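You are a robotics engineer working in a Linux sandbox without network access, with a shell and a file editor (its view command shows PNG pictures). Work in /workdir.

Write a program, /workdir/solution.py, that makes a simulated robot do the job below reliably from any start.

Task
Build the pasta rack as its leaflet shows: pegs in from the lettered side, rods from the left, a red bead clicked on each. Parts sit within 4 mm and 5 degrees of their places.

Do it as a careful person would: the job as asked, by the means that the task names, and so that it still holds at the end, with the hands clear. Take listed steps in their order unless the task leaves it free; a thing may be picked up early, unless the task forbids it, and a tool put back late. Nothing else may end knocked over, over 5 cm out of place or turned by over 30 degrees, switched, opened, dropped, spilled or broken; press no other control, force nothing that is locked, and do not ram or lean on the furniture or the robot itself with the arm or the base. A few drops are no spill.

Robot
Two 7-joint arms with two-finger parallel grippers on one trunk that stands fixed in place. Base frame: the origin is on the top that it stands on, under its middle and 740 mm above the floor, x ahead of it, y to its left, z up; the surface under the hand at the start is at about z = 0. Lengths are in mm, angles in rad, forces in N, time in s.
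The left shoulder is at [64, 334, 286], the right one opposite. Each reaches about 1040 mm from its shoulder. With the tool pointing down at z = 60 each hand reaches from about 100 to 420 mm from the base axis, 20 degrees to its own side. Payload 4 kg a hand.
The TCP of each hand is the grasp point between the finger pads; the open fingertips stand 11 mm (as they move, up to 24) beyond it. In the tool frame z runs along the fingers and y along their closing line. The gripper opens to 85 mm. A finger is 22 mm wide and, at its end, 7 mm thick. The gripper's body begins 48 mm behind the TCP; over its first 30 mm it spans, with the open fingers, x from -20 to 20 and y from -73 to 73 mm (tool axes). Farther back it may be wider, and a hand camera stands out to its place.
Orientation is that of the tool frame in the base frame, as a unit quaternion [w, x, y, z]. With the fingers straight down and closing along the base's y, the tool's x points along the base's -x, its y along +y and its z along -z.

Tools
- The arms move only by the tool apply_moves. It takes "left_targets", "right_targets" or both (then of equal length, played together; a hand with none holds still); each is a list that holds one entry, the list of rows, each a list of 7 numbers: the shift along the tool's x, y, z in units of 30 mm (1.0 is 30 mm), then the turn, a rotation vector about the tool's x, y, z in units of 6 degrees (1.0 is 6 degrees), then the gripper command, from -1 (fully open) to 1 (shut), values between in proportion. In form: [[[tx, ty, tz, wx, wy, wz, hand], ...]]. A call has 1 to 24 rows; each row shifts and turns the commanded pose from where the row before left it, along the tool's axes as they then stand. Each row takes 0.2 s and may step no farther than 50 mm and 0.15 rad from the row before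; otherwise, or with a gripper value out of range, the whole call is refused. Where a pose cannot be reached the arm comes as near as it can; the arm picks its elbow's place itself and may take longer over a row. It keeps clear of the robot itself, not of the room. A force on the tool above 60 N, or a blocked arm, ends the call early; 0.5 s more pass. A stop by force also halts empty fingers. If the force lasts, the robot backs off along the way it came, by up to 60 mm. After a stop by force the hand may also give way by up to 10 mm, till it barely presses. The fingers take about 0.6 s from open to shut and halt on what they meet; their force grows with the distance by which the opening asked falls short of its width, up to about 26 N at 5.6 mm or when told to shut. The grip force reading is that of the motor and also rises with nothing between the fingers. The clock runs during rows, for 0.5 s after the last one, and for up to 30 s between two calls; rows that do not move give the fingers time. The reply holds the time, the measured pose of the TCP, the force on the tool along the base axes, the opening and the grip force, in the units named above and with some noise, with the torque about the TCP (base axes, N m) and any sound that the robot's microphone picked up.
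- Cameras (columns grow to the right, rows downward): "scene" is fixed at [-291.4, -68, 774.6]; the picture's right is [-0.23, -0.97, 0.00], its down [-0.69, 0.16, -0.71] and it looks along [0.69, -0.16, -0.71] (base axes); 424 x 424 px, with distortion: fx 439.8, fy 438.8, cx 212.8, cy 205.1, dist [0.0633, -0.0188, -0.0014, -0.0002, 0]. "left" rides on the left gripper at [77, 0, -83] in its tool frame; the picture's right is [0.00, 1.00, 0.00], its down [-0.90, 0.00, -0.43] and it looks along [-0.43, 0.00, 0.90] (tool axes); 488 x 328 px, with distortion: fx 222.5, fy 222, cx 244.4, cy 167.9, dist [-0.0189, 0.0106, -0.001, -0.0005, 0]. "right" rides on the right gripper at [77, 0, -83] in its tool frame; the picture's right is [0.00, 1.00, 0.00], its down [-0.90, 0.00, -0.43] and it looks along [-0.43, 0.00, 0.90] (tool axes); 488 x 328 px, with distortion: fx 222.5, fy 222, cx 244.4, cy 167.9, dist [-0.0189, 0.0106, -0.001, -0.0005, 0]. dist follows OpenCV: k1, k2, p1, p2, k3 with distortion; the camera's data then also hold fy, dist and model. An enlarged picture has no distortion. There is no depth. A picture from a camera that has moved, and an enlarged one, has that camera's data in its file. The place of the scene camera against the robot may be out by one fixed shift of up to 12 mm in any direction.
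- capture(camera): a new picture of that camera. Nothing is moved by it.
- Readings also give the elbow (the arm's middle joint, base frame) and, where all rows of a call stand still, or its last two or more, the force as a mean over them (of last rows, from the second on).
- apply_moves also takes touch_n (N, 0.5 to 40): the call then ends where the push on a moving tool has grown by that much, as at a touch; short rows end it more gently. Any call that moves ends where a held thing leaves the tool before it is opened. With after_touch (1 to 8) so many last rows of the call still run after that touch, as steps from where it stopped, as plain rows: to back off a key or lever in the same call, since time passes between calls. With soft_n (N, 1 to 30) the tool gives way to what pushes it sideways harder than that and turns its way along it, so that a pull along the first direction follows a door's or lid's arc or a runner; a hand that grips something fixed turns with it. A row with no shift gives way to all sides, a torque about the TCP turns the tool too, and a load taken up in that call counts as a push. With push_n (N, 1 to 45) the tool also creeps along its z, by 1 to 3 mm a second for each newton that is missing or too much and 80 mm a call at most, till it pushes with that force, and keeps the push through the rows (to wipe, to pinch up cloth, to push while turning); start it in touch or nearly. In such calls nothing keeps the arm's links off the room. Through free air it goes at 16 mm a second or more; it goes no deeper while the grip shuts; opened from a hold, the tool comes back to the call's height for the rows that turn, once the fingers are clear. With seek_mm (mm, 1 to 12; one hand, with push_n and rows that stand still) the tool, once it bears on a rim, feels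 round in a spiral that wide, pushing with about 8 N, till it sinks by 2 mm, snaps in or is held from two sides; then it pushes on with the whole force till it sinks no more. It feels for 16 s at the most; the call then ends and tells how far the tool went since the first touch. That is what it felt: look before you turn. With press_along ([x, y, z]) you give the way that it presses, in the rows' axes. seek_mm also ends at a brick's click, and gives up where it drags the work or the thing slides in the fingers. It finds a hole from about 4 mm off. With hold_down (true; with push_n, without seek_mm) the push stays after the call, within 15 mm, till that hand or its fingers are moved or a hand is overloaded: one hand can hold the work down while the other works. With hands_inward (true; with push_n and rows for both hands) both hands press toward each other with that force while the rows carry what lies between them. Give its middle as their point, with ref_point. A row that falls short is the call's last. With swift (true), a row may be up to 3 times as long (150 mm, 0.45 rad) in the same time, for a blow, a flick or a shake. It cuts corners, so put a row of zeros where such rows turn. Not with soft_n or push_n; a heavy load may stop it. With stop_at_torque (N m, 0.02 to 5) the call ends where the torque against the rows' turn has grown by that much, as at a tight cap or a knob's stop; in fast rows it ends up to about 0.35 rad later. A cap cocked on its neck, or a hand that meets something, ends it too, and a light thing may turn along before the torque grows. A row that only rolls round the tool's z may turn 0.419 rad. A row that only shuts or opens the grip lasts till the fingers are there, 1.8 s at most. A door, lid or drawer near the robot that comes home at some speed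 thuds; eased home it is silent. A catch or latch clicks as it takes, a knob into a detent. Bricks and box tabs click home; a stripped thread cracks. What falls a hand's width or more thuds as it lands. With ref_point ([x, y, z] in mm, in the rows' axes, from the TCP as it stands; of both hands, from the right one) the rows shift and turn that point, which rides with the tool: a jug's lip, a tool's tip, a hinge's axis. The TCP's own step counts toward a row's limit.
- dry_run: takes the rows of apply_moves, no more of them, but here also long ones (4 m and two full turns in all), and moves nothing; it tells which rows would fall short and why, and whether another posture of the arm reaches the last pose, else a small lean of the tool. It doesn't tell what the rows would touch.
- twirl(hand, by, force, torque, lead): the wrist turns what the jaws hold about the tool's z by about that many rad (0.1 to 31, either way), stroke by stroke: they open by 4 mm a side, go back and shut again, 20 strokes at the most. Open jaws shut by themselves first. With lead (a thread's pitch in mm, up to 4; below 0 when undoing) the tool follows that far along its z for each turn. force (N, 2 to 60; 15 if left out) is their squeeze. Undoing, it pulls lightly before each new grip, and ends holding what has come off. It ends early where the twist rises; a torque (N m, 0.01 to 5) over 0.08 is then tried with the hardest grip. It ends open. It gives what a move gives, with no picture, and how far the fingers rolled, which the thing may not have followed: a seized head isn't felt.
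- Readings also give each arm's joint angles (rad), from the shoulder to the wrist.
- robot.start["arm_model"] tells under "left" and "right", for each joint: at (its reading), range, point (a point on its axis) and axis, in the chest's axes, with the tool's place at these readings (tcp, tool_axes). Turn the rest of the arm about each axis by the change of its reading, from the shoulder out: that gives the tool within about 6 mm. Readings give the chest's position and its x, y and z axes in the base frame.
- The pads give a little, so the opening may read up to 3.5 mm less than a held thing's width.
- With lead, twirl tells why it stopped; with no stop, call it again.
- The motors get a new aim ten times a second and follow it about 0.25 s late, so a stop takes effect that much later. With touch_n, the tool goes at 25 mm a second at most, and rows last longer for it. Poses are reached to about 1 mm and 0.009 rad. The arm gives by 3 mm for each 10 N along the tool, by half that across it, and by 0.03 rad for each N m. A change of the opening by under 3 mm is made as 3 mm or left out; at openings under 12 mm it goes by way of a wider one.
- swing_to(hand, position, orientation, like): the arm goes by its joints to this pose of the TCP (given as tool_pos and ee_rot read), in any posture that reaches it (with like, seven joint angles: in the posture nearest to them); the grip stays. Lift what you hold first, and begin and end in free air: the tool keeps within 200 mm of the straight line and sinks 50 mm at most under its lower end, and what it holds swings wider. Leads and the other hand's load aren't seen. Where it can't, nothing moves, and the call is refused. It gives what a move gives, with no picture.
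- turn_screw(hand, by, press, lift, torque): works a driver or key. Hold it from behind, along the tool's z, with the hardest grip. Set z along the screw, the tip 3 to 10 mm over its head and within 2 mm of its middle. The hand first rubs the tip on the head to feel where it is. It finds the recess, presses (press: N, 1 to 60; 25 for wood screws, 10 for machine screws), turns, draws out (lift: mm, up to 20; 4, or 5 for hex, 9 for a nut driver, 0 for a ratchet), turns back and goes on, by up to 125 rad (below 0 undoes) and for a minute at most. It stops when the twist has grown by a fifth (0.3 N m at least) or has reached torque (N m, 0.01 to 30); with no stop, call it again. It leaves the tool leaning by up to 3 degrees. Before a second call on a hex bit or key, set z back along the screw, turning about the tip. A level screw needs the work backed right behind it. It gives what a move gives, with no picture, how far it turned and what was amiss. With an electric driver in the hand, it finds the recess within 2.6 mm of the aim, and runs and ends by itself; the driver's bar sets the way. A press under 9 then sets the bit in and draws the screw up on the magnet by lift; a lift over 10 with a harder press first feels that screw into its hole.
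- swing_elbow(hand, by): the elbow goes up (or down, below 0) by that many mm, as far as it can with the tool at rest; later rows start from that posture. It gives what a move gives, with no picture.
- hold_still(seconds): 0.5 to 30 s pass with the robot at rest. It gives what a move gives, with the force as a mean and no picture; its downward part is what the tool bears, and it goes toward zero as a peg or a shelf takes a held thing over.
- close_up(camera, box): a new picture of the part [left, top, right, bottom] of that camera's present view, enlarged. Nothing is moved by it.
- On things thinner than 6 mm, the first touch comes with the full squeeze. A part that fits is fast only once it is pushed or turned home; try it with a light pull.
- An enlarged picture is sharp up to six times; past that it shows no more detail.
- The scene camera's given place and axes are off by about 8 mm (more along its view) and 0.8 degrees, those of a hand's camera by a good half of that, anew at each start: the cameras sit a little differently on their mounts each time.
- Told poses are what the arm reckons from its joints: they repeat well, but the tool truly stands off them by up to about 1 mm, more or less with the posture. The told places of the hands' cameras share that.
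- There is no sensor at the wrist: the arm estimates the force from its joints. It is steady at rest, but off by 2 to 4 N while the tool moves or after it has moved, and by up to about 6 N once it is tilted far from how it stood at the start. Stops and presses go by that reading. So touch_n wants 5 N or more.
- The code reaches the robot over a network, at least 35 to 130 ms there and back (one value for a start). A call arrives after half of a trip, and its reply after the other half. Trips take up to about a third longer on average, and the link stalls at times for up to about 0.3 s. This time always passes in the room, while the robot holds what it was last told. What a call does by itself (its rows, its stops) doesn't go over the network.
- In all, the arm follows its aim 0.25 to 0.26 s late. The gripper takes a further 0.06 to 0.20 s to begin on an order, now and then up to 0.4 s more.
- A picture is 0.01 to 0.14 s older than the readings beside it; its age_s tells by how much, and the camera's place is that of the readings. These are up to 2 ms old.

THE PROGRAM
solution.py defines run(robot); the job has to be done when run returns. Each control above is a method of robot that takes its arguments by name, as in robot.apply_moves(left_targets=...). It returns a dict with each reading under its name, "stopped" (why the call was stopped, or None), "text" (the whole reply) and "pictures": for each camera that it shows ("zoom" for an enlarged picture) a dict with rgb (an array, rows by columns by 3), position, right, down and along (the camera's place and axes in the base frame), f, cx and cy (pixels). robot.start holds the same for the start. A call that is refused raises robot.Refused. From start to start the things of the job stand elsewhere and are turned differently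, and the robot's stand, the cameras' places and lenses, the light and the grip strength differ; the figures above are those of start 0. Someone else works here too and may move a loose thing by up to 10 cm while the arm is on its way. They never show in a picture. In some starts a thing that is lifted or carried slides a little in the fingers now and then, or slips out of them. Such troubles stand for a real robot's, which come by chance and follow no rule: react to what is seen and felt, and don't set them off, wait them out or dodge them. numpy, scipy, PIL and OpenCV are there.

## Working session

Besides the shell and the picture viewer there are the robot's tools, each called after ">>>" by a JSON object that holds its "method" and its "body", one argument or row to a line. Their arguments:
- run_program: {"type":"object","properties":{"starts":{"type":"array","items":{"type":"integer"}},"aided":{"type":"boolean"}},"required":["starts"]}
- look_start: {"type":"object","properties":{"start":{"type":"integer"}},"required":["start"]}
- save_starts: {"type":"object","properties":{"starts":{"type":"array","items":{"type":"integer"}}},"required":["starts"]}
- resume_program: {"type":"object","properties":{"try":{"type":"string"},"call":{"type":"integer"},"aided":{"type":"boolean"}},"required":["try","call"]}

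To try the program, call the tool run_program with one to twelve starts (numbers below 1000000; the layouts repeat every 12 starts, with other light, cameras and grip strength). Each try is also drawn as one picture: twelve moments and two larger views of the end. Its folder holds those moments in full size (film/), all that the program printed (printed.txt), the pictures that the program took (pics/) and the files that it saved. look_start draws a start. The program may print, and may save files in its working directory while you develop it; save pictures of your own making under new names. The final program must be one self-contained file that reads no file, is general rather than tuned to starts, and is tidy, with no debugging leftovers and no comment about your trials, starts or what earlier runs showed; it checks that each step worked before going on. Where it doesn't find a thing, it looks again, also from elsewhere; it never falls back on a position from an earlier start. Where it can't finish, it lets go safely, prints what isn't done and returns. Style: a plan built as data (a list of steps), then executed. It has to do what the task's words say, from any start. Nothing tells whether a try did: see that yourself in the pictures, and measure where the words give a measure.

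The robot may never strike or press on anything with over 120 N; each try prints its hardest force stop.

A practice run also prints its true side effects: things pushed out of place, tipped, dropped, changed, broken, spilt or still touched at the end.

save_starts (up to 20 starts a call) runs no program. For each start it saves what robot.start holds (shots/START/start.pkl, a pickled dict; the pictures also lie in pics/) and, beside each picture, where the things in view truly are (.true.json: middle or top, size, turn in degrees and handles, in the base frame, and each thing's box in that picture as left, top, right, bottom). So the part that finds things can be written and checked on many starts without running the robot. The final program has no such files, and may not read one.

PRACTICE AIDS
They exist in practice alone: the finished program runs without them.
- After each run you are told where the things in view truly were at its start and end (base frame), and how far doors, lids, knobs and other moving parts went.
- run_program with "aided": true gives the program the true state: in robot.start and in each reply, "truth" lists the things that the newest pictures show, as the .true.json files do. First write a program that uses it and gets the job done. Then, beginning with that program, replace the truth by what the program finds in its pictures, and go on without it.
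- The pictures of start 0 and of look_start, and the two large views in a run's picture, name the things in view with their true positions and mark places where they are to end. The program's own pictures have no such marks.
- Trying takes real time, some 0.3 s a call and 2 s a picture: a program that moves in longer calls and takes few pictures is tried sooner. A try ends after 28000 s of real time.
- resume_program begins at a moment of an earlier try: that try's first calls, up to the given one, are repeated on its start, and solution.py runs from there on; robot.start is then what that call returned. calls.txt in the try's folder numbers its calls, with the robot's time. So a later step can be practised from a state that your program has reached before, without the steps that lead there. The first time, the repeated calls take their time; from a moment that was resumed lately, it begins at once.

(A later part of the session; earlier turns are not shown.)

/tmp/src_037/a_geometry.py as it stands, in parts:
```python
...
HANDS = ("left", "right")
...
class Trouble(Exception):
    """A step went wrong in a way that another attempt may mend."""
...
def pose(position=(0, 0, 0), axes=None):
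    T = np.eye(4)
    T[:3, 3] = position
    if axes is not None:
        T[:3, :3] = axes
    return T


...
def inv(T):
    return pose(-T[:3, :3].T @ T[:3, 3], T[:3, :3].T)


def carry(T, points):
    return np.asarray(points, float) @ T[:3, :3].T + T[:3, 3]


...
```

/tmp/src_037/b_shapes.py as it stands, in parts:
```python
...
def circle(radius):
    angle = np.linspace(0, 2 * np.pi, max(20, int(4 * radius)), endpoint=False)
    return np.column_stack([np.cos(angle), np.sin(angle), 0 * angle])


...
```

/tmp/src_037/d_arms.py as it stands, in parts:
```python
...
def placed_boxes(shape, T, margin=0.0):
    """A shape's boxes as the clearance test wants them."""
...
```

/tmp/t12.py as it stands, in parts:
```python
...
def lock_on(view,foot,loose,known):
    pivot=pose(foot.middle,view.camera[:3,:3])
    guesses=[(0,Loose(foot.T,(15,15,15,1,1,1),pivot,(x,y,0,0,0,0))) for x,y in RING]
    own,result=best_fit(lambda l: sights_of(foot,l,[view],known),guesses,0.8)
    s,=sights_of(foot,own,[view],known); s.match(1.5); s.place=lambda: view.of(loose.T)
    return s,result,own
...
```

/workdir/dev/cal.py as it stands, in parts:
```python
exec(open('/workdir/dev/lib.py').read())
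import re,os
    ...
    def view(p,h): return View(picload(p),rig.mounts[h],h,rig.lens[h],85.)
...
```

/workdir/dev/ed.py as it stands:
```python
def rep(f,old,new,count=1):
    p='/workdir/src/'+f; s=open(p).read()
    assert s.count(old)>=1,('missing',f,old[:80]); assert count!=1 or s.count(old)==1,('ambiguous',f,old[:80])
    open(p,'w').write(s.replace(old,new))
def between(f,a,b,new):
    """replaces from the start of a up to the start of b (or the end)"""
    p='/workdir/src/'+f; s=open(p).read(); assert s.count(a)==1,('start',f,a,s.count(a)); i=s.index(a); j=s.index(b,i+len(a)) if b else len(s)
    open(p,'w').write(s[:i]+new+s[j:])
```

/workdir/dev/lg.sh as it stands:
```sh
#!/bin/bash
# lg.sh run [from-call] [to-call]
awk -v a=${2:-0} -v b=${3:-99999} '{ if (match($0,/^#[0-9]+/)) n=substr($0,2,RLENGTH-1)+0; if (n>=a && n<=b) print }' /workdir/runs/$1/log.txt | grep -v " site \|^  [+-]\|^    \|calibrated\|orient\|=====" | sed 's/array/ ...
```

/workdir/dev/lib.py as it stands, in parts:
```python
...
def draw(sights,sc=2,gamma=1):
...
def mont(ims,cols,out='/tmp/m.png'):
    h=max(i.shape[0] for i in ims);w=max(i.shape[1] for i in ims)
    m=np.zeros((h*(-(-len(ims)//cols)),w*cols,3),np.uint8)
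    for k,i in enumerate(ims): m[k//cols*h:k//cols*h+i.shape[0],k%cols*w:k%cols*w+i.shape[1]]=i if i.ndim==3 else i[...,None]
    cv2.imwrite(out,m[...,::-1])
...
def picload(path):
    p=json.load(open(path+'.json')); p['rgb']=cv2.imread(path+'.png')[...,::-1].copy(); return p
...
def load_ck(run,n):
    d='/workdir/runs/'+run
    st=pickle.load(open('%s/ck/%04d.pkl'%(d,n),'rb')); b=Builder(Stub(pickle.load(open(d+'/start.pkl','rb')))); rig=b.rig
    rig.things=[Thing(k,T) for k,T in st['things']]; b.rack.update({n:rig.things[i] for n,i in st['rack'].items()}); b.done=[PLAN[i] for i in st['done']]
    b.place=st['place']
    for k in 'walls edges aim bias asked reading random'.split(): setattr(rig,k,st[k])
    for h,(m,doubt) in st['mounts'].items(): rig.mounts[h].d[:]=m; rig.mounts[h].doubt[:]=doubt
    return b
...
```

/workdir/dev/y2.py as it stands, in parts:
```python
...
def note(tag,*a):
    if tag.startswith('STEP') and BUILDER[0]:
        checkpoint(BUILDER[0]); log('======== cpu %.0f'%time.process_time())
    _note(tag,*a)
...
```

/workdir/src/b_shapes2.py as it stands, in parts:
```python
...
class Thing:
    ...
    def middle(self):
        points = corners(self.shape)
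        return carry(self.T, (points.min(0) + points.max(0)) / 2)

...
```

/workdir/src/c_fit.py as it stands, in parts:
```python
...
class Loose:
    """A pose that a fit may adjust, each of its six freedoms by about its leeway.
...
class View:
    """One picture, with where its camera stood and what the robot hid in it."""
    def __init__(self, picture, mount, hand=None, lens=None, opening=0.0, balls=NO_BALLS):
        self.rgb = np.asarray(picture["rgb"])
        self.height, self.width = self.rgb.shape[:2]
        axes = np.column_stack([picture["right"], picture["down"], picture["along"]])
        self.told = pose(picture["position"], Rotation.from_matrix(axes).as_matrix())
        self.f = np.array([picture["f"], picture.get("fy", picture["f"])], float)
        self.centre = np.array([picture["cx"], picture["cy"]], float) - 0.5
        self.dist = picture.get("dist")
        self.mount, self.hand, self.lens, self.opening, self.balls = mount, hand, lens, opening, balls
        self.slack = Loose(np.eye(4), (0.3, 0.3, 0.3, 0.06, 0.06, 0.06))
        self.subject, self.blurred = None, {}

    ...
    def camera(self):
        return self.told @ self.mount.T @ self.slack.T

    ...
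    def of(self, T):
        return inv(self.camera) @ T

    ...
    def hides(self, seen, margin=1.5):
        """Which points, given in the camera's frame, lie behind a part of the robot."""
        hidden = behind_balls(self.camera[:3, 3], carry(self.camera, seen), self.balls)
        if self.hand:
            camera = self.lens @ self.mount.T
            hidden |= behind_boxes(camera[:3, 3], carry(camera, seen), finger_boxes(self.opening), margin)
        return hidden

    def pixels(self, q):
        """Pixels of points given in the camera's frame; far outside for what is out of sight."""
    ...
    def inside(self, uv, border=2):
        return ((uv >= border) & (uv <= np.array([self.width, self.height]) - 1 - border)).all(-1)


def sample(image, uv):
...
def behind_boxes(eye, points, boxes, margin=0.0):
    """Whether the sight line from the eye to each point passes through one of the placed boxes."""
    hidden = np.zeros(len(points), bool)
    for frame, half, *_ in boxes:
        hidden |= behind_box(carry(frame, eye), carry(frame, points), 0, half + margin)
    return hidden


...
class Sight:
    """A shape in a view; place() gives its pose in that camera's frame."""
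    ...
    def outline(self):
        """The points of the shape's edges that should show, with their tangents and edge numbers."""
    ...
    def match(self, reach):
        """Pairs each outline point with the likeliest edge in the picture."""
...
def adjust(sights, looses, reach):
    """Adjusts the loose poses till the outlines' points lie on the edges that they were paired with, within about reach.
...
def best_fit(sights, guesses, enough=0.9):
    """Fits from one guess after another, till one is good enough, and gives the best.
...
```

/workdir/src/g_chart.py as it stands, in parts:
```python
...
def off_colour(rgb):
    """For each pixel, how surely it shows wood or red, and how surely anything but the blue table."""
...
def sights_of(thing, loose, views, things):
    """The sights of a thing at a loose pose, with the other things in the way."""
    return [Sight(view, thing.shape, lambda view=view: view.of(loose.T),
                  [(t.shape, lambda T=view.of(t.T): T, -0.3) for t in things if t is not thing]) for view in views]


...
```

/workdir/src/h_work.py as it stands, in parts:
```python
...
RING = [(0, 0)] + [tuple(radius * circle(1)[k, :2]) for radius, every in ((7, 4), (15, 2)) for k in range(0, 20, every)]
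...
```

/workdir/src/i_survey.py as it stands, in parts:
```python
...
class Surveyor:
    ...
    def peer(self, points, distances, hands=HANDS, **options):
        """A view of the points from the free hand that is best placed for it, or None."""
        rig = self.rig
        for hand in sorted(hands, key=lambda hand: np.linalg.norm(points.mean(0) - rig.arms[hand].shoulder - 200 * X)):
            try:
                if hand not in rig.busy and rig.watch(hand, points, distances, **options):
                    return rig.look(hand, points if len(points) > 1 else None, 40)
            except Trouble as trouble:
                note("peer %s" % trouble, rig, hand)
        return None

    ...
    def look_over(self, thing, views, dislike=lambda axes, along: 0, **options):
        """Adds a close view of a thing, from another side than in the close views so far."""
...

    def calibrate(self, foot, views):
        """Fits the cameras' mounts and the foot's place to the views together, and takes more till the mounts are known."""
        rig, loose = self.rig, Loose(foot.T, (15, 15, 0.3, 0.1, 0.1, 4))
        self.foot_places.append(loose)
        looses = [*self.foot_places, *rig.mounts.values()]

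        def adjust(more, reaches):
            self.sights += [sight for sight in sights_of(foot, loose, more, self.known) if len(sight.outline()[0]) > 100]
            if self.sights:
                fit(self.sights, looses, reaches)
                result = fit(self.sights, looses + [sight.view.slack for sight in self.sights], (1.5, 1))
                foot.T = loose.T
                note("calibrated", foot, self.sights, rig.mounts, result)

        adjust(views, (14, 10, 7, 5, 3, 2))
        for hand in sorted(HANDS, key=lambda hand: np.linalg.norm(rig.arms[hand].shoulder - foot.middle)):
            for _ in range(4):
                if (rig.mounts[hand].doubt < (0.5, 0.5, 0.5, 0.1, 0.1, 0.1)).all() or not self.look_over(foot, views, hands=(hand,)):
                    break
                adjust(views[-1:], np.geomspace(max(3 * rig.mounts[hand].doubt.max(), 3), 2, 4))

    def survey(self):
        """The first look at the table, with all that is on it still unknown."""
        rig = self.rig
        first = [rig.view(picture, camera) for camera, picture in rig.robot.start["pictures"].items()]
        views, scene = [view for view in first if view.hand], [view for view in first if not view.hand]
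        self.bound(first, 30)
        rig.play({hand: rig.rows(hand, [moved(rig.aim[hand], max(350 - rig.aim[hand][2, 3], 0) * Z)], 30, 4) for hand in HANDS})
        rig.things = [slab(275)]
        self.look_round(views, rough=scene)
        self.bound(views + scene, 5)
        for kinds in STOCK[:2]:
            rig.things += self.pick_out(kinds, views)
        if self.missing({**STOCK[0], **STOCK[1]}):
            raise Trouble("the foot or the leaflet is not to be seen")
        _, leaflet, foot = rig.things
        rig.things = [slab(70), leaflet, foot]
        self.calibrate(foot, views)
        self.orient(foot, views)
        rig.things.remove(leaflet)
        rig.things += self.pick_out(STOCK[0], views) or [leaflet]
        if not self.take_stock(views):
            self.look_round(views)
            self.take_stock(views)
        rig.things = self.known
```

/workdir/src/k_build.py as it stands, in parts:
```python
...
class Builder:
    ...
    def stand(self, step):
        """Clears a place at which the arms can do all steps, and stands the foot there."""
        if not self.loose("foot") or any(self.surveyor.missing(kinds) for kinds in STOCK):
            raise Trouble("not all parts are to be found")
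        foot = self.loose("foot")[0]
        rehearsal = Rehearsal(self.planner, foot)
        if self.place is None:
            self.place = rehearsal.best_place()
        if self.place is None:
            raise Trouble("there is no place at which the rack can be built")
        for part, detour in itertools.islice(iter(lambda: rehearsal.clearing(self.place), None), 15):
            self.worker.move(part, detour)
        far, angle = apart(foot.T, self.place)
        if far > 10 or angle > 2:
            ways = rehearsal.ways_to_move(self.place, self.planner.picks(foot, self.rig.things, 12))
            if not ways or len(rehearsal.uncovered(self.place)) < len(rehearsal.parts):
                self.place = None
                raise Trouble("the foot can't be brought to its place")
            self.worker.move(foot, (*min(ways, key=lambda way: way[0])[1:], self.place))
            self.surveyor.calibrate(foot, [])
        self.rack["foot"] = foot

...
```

```bash
cd /workdir; cat > /tmp/e4.py <<'EOF'
import sys; sys.path.insert(0,'/workdir/dev')
from ed import *
rep('c_fit.py','(0.3, 0.3, 0.3, 0.06, 0.06, 0.06)','(0.4, 0.4, 0.4, 0.1, 0.1, 0.1)')
between('i_survey.py','    def calibrate(self','    def survey(self','''    def lock_on(self, foot, loose, view):
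        """The foot's sight in a view, paired with its edges wherever near they show, however the camera sits; or None."""
        if len(sights_of(foot, loose, [view], self.known)[0].outline()[0]) < 100:
            return None
        pivot = pose(foot.middle, view.camera[:3, :3])
        own, result = best_fit(lambda own: sights_of(foot, own, [view], self.known),
                               [(0, Loose(foot.T, (15, 15, 15, 1, 1, 1), pivot, (x, y, 0, 0, 0, 0))) for x, y in RING], 0.8)
        sight, = sights_of(foot, own, [view], self.known)
        sight.match(1.5)
        sight.place = lambda: view.of(loose.T)
        return sight if result.good else None

    def calibrate(self, foot, views, more):
        """Fits the cameras' mounts and the foot's place together, to the views and so many close ones from each hand."""
        rig, loose = self.rig, Loose(foot.T, (15, 15, 0.3, 0.1, 0.1, 4))
        self.foot_places.append(loose)
        looses, fresh = [*self.foot_places, *rig.mounts.values()], list(views)
        for hand in sorted(HANDS, key=lambda hand: np.linalg.norm(rig.arms[hand].shoulder - foot.middle)):
            for _ in range(more):
                fresh.append(self.look_over(foot, views, hands=(hand,)))
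                self.sights += filter(None, (self.lock_on(foot, loose, view) for view in fresh if view))
                for reach in (40, 15, 5) * bool(self.sights):
                    adjust(self.sights, looses, reach)
                foot.T, fresh = loose.T, []
        if not all(sum(sight.view.hand == hand for sight in self.sights) > 1 for hand in HANDS):
            raise Trouble("the foot does not show well enough in both hands' cameras")
        for reach in (8, 4, 2):
            result = adjust(self.sights, looses + [sight.view.slack for sight in self.sights], reach)
        foot.T = loose.T
        note("calibrated", foot, self.sights, rig.mounts, result)

''')
rep('i_survey.py','self.calibrate(foot, views)','self.calibrate(foot, views, 4)')
rep('i_survey.py','''        rig = self.rig
        first = [''','''        rig, self.sights, self.foot_places = self.rig, [], []
        first = [''')
rep('k_build.py','self.surveyor.calibrate(foot, [])','self.surveyor.calibrate(foot, [], 2)')
EOF
python /tmp/e4.py; for s in 25 26 28; do echo "=== $s"; W=130 dev/lg.sh 038_start$s | grep -A100 "STEP left post" | grep -v "grip\|lifted" | head -32; done
```

```text
=== 25
#173 STEP left post sink 385.5
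#173 fetch left post ('right', 47, ([ 17., 0., 139.]), ([ 463., -156., 9.]))
#178 measure post sup 0.99 0.91 n 182 [ 0.62 -1.43 0. 0. 0. -0.48] 
#179 ground (44, ([ 522., -181., 8.]))
#179 TROUBLE something unknown lies in the hand's way
#198 measure foot sup 0.98 0.97 n 456 [-0.41 -1.19 -0. 0. 0. -0.12] 
#198 STEP left post sink 433.4
#198 fetch left post ('right', 47, ([ 17., 0., 139.]), ([ 463., -156., 9.]))
#206 measure post sup 0.99 0.97 n 182 [ 0.37 -0.71 0. 0. 0. -0.34] 
#207 ground (0, '')
#213 held post sup 0.94 0.82 n 163 [ 0.07 1. 0. 0.1 -0.09 0.3 ] 
#219 measure foot sup 0.78 0.05 n 23 [-0.19 1.08 -0. 0. 0. -0.11] 
#219 TROUBLE the foot is not where it was
#225 ground (0, '')
#227 put t=484.4 pos [ 521.4 -246.1 26.2] F [ 2.6 -1.3 0.3] open 30.0 44.2 
#230 measure post sup 1.00 1.00 n 140 [0.33 1.39 0. 0. 0. 0.26] 
#233 measure foot sup 0.99 0.97 n 456 [ 0.1 0.16 -0. 0. 0. -0.01] 
#233 STEP left post sink 490.8
#233 fetch left post ('right', 47, ([ 17., 0., 139.]), ([ 510., -224., 9.]))
#237 measure post sup 1.00 1.00 n 138 [-0.18 0.43 0. 0. 0. 0.01] 
#238 ground (0, '')
#244 held post sup 0.94 0.62 n 164 [-0.4 0.84 0.66 0.1 -0.08 0.26] 
#251 measure foot sup 0.82 0.06 n 22 [-0.14 0.83 -0. 0. 0. -0.01] 
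#251 TROUBLE the foot is not where it was
#257 ground (0, '')
#259 put t=533.1 pos [ 521.4 -247.3 25.6] F [ 1.8 -1.3 0.3] open 30.0 43.6 
#262 measure post sup 1.00 1.00 n 140 [-0.26 0.7 0. 0. 0. 0.25] 
#265 measure foot sup 0.98 0.96 n 456 [ 0.06 0.03 -0. 0. 0. 0.02] 
#265 STEP left post sink 539.6
#265 fetch left post ('right', 47, ([ 17., 0., 139.]), ([ 510., -224., 9.]))
#269 measure post sup 1.00 1.00 n 138 [ 0.55 -0.55 0. 0. 0. -0. ] 
#270 ground (0, '')
=== 26
#155 STEP left post sink 367.0
#155 fetch left post ('right', 47, ([ 17., 0., 139.]), ([ 523., -204., 9.]))
#160 measure post sup 0.98 0.89 n 194 [0.61 0.09 0. 0. 0. 0.09] 
#161 ground (22, ([ 469., -255., 8.]))
#161 TROUBLE something unknown lies in the hand's way
#172 measure foot sup 0.85 0.75 n 422 [-0.22 -0.21 0. 0. 0. -0.03] 
#172 STEP left post sink 394.5
#172 fetch left post ('right', 47, ([ 17., 0., 139.]), ([ 524., -203., 9.]))
#179 measure post sup 1.00 1.00 n 158 [ 0.54 -0.43 0. 0. 0. -0.11] 
#180 ground (0, '')
#186 held post sup 0.98 0.96 n 92 [ 0.14 -0.08 -0.17 -0.09 0.07 0.08] 
#191 measure foot sup 0.95 0.92 n 133 [ 0.54 -0.46 0. 0. 0. -0.01] 
#191 held post sup 1.00 1.00 n 50 [ 0.1 0.05 0.02 -0.05 0.01 0.04] 
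#195 sink 0.7 t=432.6 pos [343.3 186.7 159.2] F [ 0.1 -0.3 8. ] open 30.0 39.8 
#196 held post sup 0.96 0.89 n 60 [-0.05 0.04 0.04 -0.01 0.01 0.01] 
Traceback (most recent call last):
 File "solution.py", line 2824, in run
 File "solution.py", line 2654, in build
 File "solution.py", line 2560, in sink
 File "solution.py", line 2557, in fit_part
 File "solution.py", line 2584, in inspect
 File "solution.py", line 2584, in <genexpr>
TypeError: argument of type 'NoneType' is not iterable

=== 28
#266 STEP left post sink 719.1
#266 fetch left post ('right', 47, ([ 17., 0., 109.]), ([ 535., -207., 9.]))
#271 measure post sup 1.00 1.00 n 138 [-4.77 -0.4 0. 0. 0. -0.26] 
#272 ground (15, ([ 463., -132., 8.]))
#272 TROUBLE something unknown lies in the hand's way
#279 gone post (([ 307.26, -161.74, 9. ]), Fit(support=(0.5242138993066743), weakest=(0.298910462569205), count=464))
#279 gone bar (([ 437.53, -205.55, 21.5 ]), Fit(support=(0.42464115472487773), weakest=(0.2705064935435281), count=349))
#292 measure foot sup 0.97 0.91 n 489 [-0.18 0.86 -0. 0. 0. 0.07] 
#292 STEP left post sink 765.9
#292 fetch left post ('right', 47, ([ 17., 0., 174.]), ([ 444., -209., 9.]))
#300 measure post sup 0.99 0.98 n 180 [ 0.57 -0.5 0. 0. 0. -0.27] 
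#301 ground (29, ([ 330., -204., 8.]))
#301 TROUBLE something unknown lies in the hand's way
#314 measure foot sup 0.98 0.94 n 489 [-0.06 0.16 -0. 0. 0. 0. ] 
#314 STEP left post sink 806.1
#314 fetch left post ('right', 47, ([ 17., 0., 174.]), ([ 443., -210., 9.]))
#320 measure post sup 1.00 0.98 n 181 [ 1.2 0.83 0. 0. 0. -0.07] 
#321 ground (0, '')
#327 held post sup 0.98 0.95 n 162 [-0.48 0.21 -0.53 0.12 -0.01 0.19] 
#333 measure foot sup 1.00 1.00 n 28 [ 0.39 -0.41 -0. 0. 0. -0.11] 
#334 held post sup 0.97 0.73 n 299 [-0.48 0.28 -0.41 0.09 -0. 0.16] 
#339 sink 0.4 t=847.9 pos [381.2 275.4 194.1] F [0.9 0.3 3.1] open 29.9 32.5 
#340 held post sup 0.97 0.82 n 130 [-0.37 0.27 -0.42 0.11 -0. 0.1 ] 
Traceback (most recent call last):
 File "solution.py", line 2824, in run
 File "solution.py", line 2654, in build
 File "solution.py", line 2560, in sink
 File "solution.py", line 2557, in fit_part
 File "solution.py", line 2584, in inspect
 File "solution.py", line 2584, in <genexpr>
TypeError: argument of type 'NoneType' is not iterable
```

```bash
cd /workdir; python - <<'EOF'
import cv2,numpy as np,glob,os
def pic(run,call):
    # the picture taken by a call
    L=[l.split() for l in open('runs/%s/calls.txt'%run)]
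    k=sum(1 for l in L if l[0].isdigit() and int(l[0])<=call and l[-1] in('capture','close_up'))
    P=sorted((int(os.path.basename(p).split('_')[0]),p) for p in glob.glob('runs/%s/pics/*.png'%run) if not os.path.basename(p).startswith('000'))
    return P[k-1][1]
ims=[]
for f in ['runs/038_start25/ov_219_measure_foot.png','runs/038_start25/ov_213_held_post.png']: ims.append(cv2.resize(cv2.imread(f),(732,492)))
for r,c in (('038_start25',179),('038_start26',161)):
    p=pic(r,c); print(p); ims.append(cv2.resize(cv2.imread(p),(732,492)))
cv2.imwrite('/tmp/m.png',np.vstack([np.hstack(ims[:2]),np.hstack(ims[2:])]))
EOF
grep -n "^17[6-9] \|^18[01] " runs/038_start25/calls.txt;  W=150 dev/lg.sh 038_start25 265 | tail -12 | head -8
```

```text
runs/038_start25/pics/212_right.png
runs/038_start26/pics/192_right.png
176:176 393.2 s swing_to
177:177 394.3 s hold_still
178:178 394.4 s close_up
179:179 394.5 s capture
180:180 397.4 s swing_to
181:181 400.1 s swing_to
#283 held post sup 0.96 0.68 n 277 [-1.35 0.93 2.04 0.04 0.03 0.21] 
#285 sink 0.6 t=570.9 pos [342.8 216.9 162.7] F [ 1.7 -2.2 7.2] open 30.0 44.4 
#286 held post sup 0.93 0.53 n 131 [-1.28 0.75 2.09 0.08 0.2 0.26] 
Traceback (most recent call last):
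 File "solution.py", line 2824, in run
 File "solution.py", line 2654, in build
 File "solution.py", line 2560, in sink
 File "solution.py", line 2557, in fit_part
```

View /tmp/m.png

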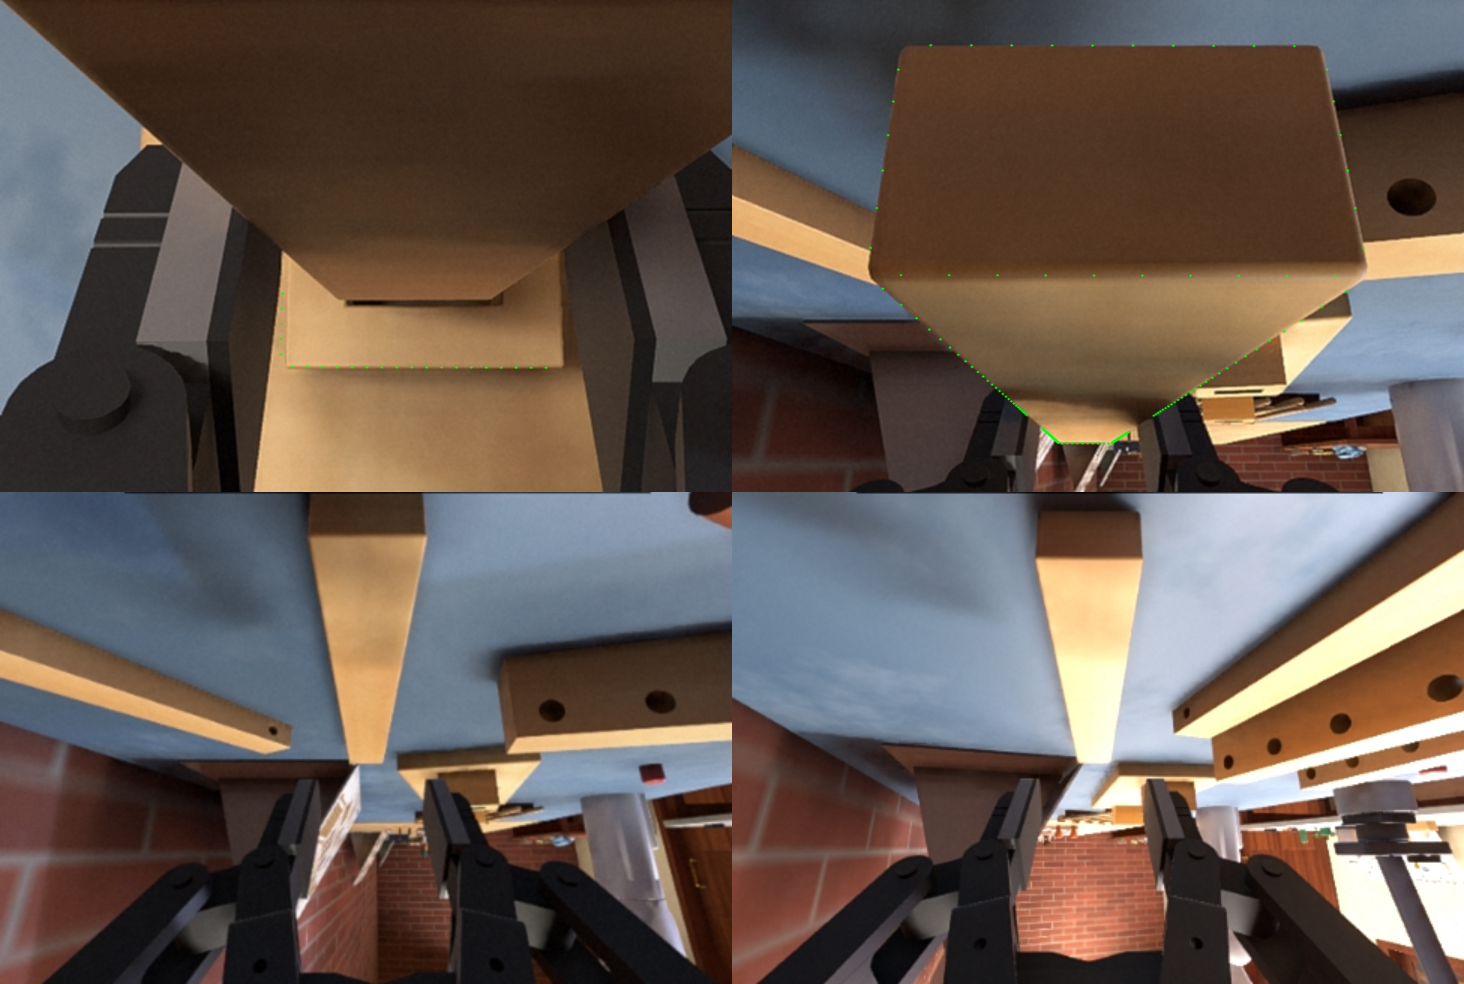

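```bash
cd /workdir; cat > /tmp/t13.py <<'EOF'
exec(open('/workdir/dev/lib.py').read())
ims=[]
for run,ck,p,place in (('038_start25',173,'212_right',(465,-180)),('038_start26',155,'192_right',(523,-230))):
    b=load_ck(run,ck); rig=b.rig
    view=View(picload('/workdir/runs/%s/pics/%s'%(run,p)),rig.mounts['right'],'right',rig.lens['right'],42.)
    points=np.array([(*(np.array(place)+step),8) for step in itertools.product(np.arange(-130,130,4),repeat=2)])
    seen=carry(inv(view.camera),points); boxes=[box for t in rig.things for box in placed_boxes(t.shape,t.T,25 if t.kind=='leaflet' else 9)]
    uv=view.pixels(seen)
    odd=view.inside(uv,5)&(sample(off_colour(view.rgb),uv)[:,0]>.7)&(sample(view.rgb,uv)@(1.,0,-1.)>22)&~view.hides(seen,4)&~behind_boxes(view.camera[:3,3],points,boxes)
    im=draw([Sight(view,t.shape,lambda t=t: view.of(t.T)) for t in rig.things if t.kind in('post','bar')],1.5 and 2)
    for u in uv[odd]: cv2.circle(im,tuple(int(a) for a in u*2),2,(255,0,0),-1)
    print(odd.sum(),[(t.kind,t.middle.round(1)) for t in rig.things if t.kind in('post','bar')],view.camera[:3,3])
    ims.append(cv2.resize(im,(732,492)))
ims.append(cv2.resize(cv2.imread('/workdir/runs/038_start26/ov_191_measure_foot.png')[...,::-1],(732,492)))
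ims.append(cv2.resize(cv2.imread('/workdir/runs/038_start32/ov_158_measure_foot.png')[...,::-1],(732,492)))
mont(ims,2)
EOF
python /tmp/t13.py
```

```text
43 [('bar', array([ 509.4, -403.8,   21.5])), ('bar', array([ 285.4, -180.2,   21.5])), ('post', array([ 462.9, -156.2,    9. ])), ('post', array([ 594. , -192.6,    9. ]))] [ 444.95 -334.29   92.21]
27 [('post', array([ 444.7, -301.3,    9. ])), ('post', array([ 523.3, -203.6,    9. ])), ('bar', array([ 309.8, -248.5,   21.5])), ('bar', array([ 388.6, -260.5,   21.5]))] [ 574.96 -382.73   93.79]
```

View /tmp/m.png

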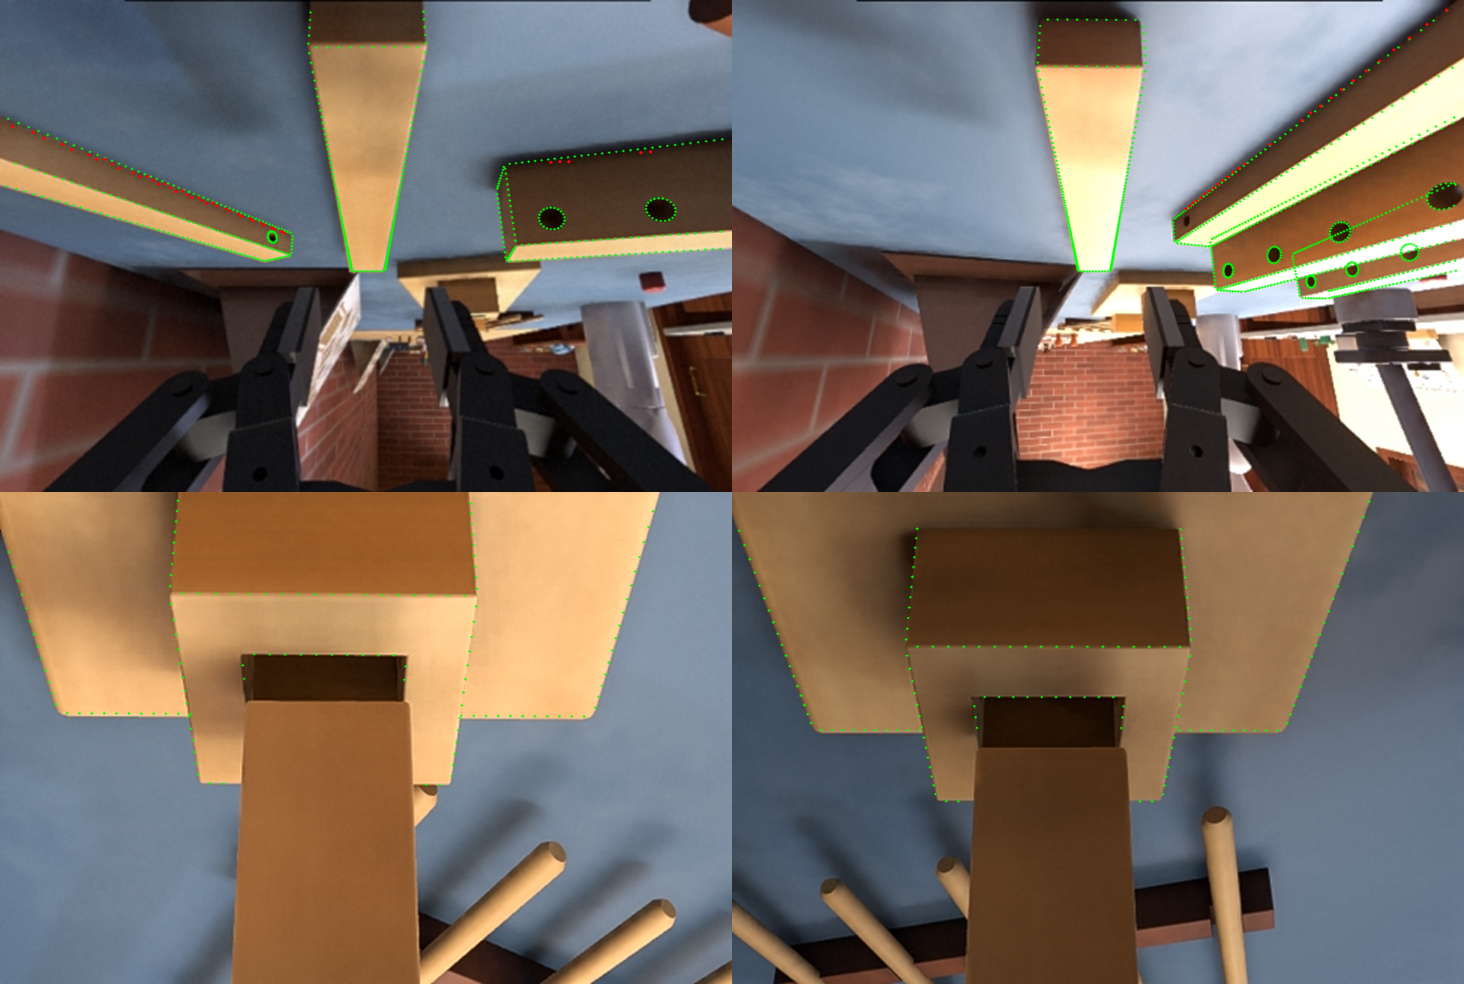

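```bash
cd /workdir; ls; wc -l src/*.py; ls runs | tail -30; cat dev/b.sh dev/build.sh
```

```text
__pycache__
dev
pics
runs
shots
solution.py
src
start0
    95 src/a_geometry.py
   126 src/b_shapes.py
    89 src/b_shapes2.py
   248 src/c_fit.py
   301 src/d_arms.py
   293 src/e_rig.py
   383 src/f_plan.py
   192 src/g_chart.py
   175 src/h_work.py
   224 src/i_survey.py
   334 src/j_fit.py
   233 src/k_build.py
  2693 total
034_start8
034_start9
035_start10
035_start3
035_start7
036_start7
037_start12
037_start13
037_start14
037_start15
037_start16
037_start17
037_start18
037_start19
037_start20
037_start21
037_start22
037_start23
038_start24
038_start25
038_start26
038_start27
038_start28
038_start29
038_start30
038_start31
038_start32
038_start33
038_start34
038_start35
#!/bin/bash
# b.sh [run-folder call]: the development build, resumed from a checkpoint if one is given
cd /workdir; dev/build.sh dev/proto.py dev/notes.py dev/y2.py
if [ -n "$1" ]; then echo "RESUME=('/workdir/runs/$1',$2)" >> solution.py; fi
#!/bin/bash
# build.sh [extra files]: joins the sources into solution.py
cd /workdir; cat src/*.py "$@" > solution.py; python3 -m py_compile solution.py
```

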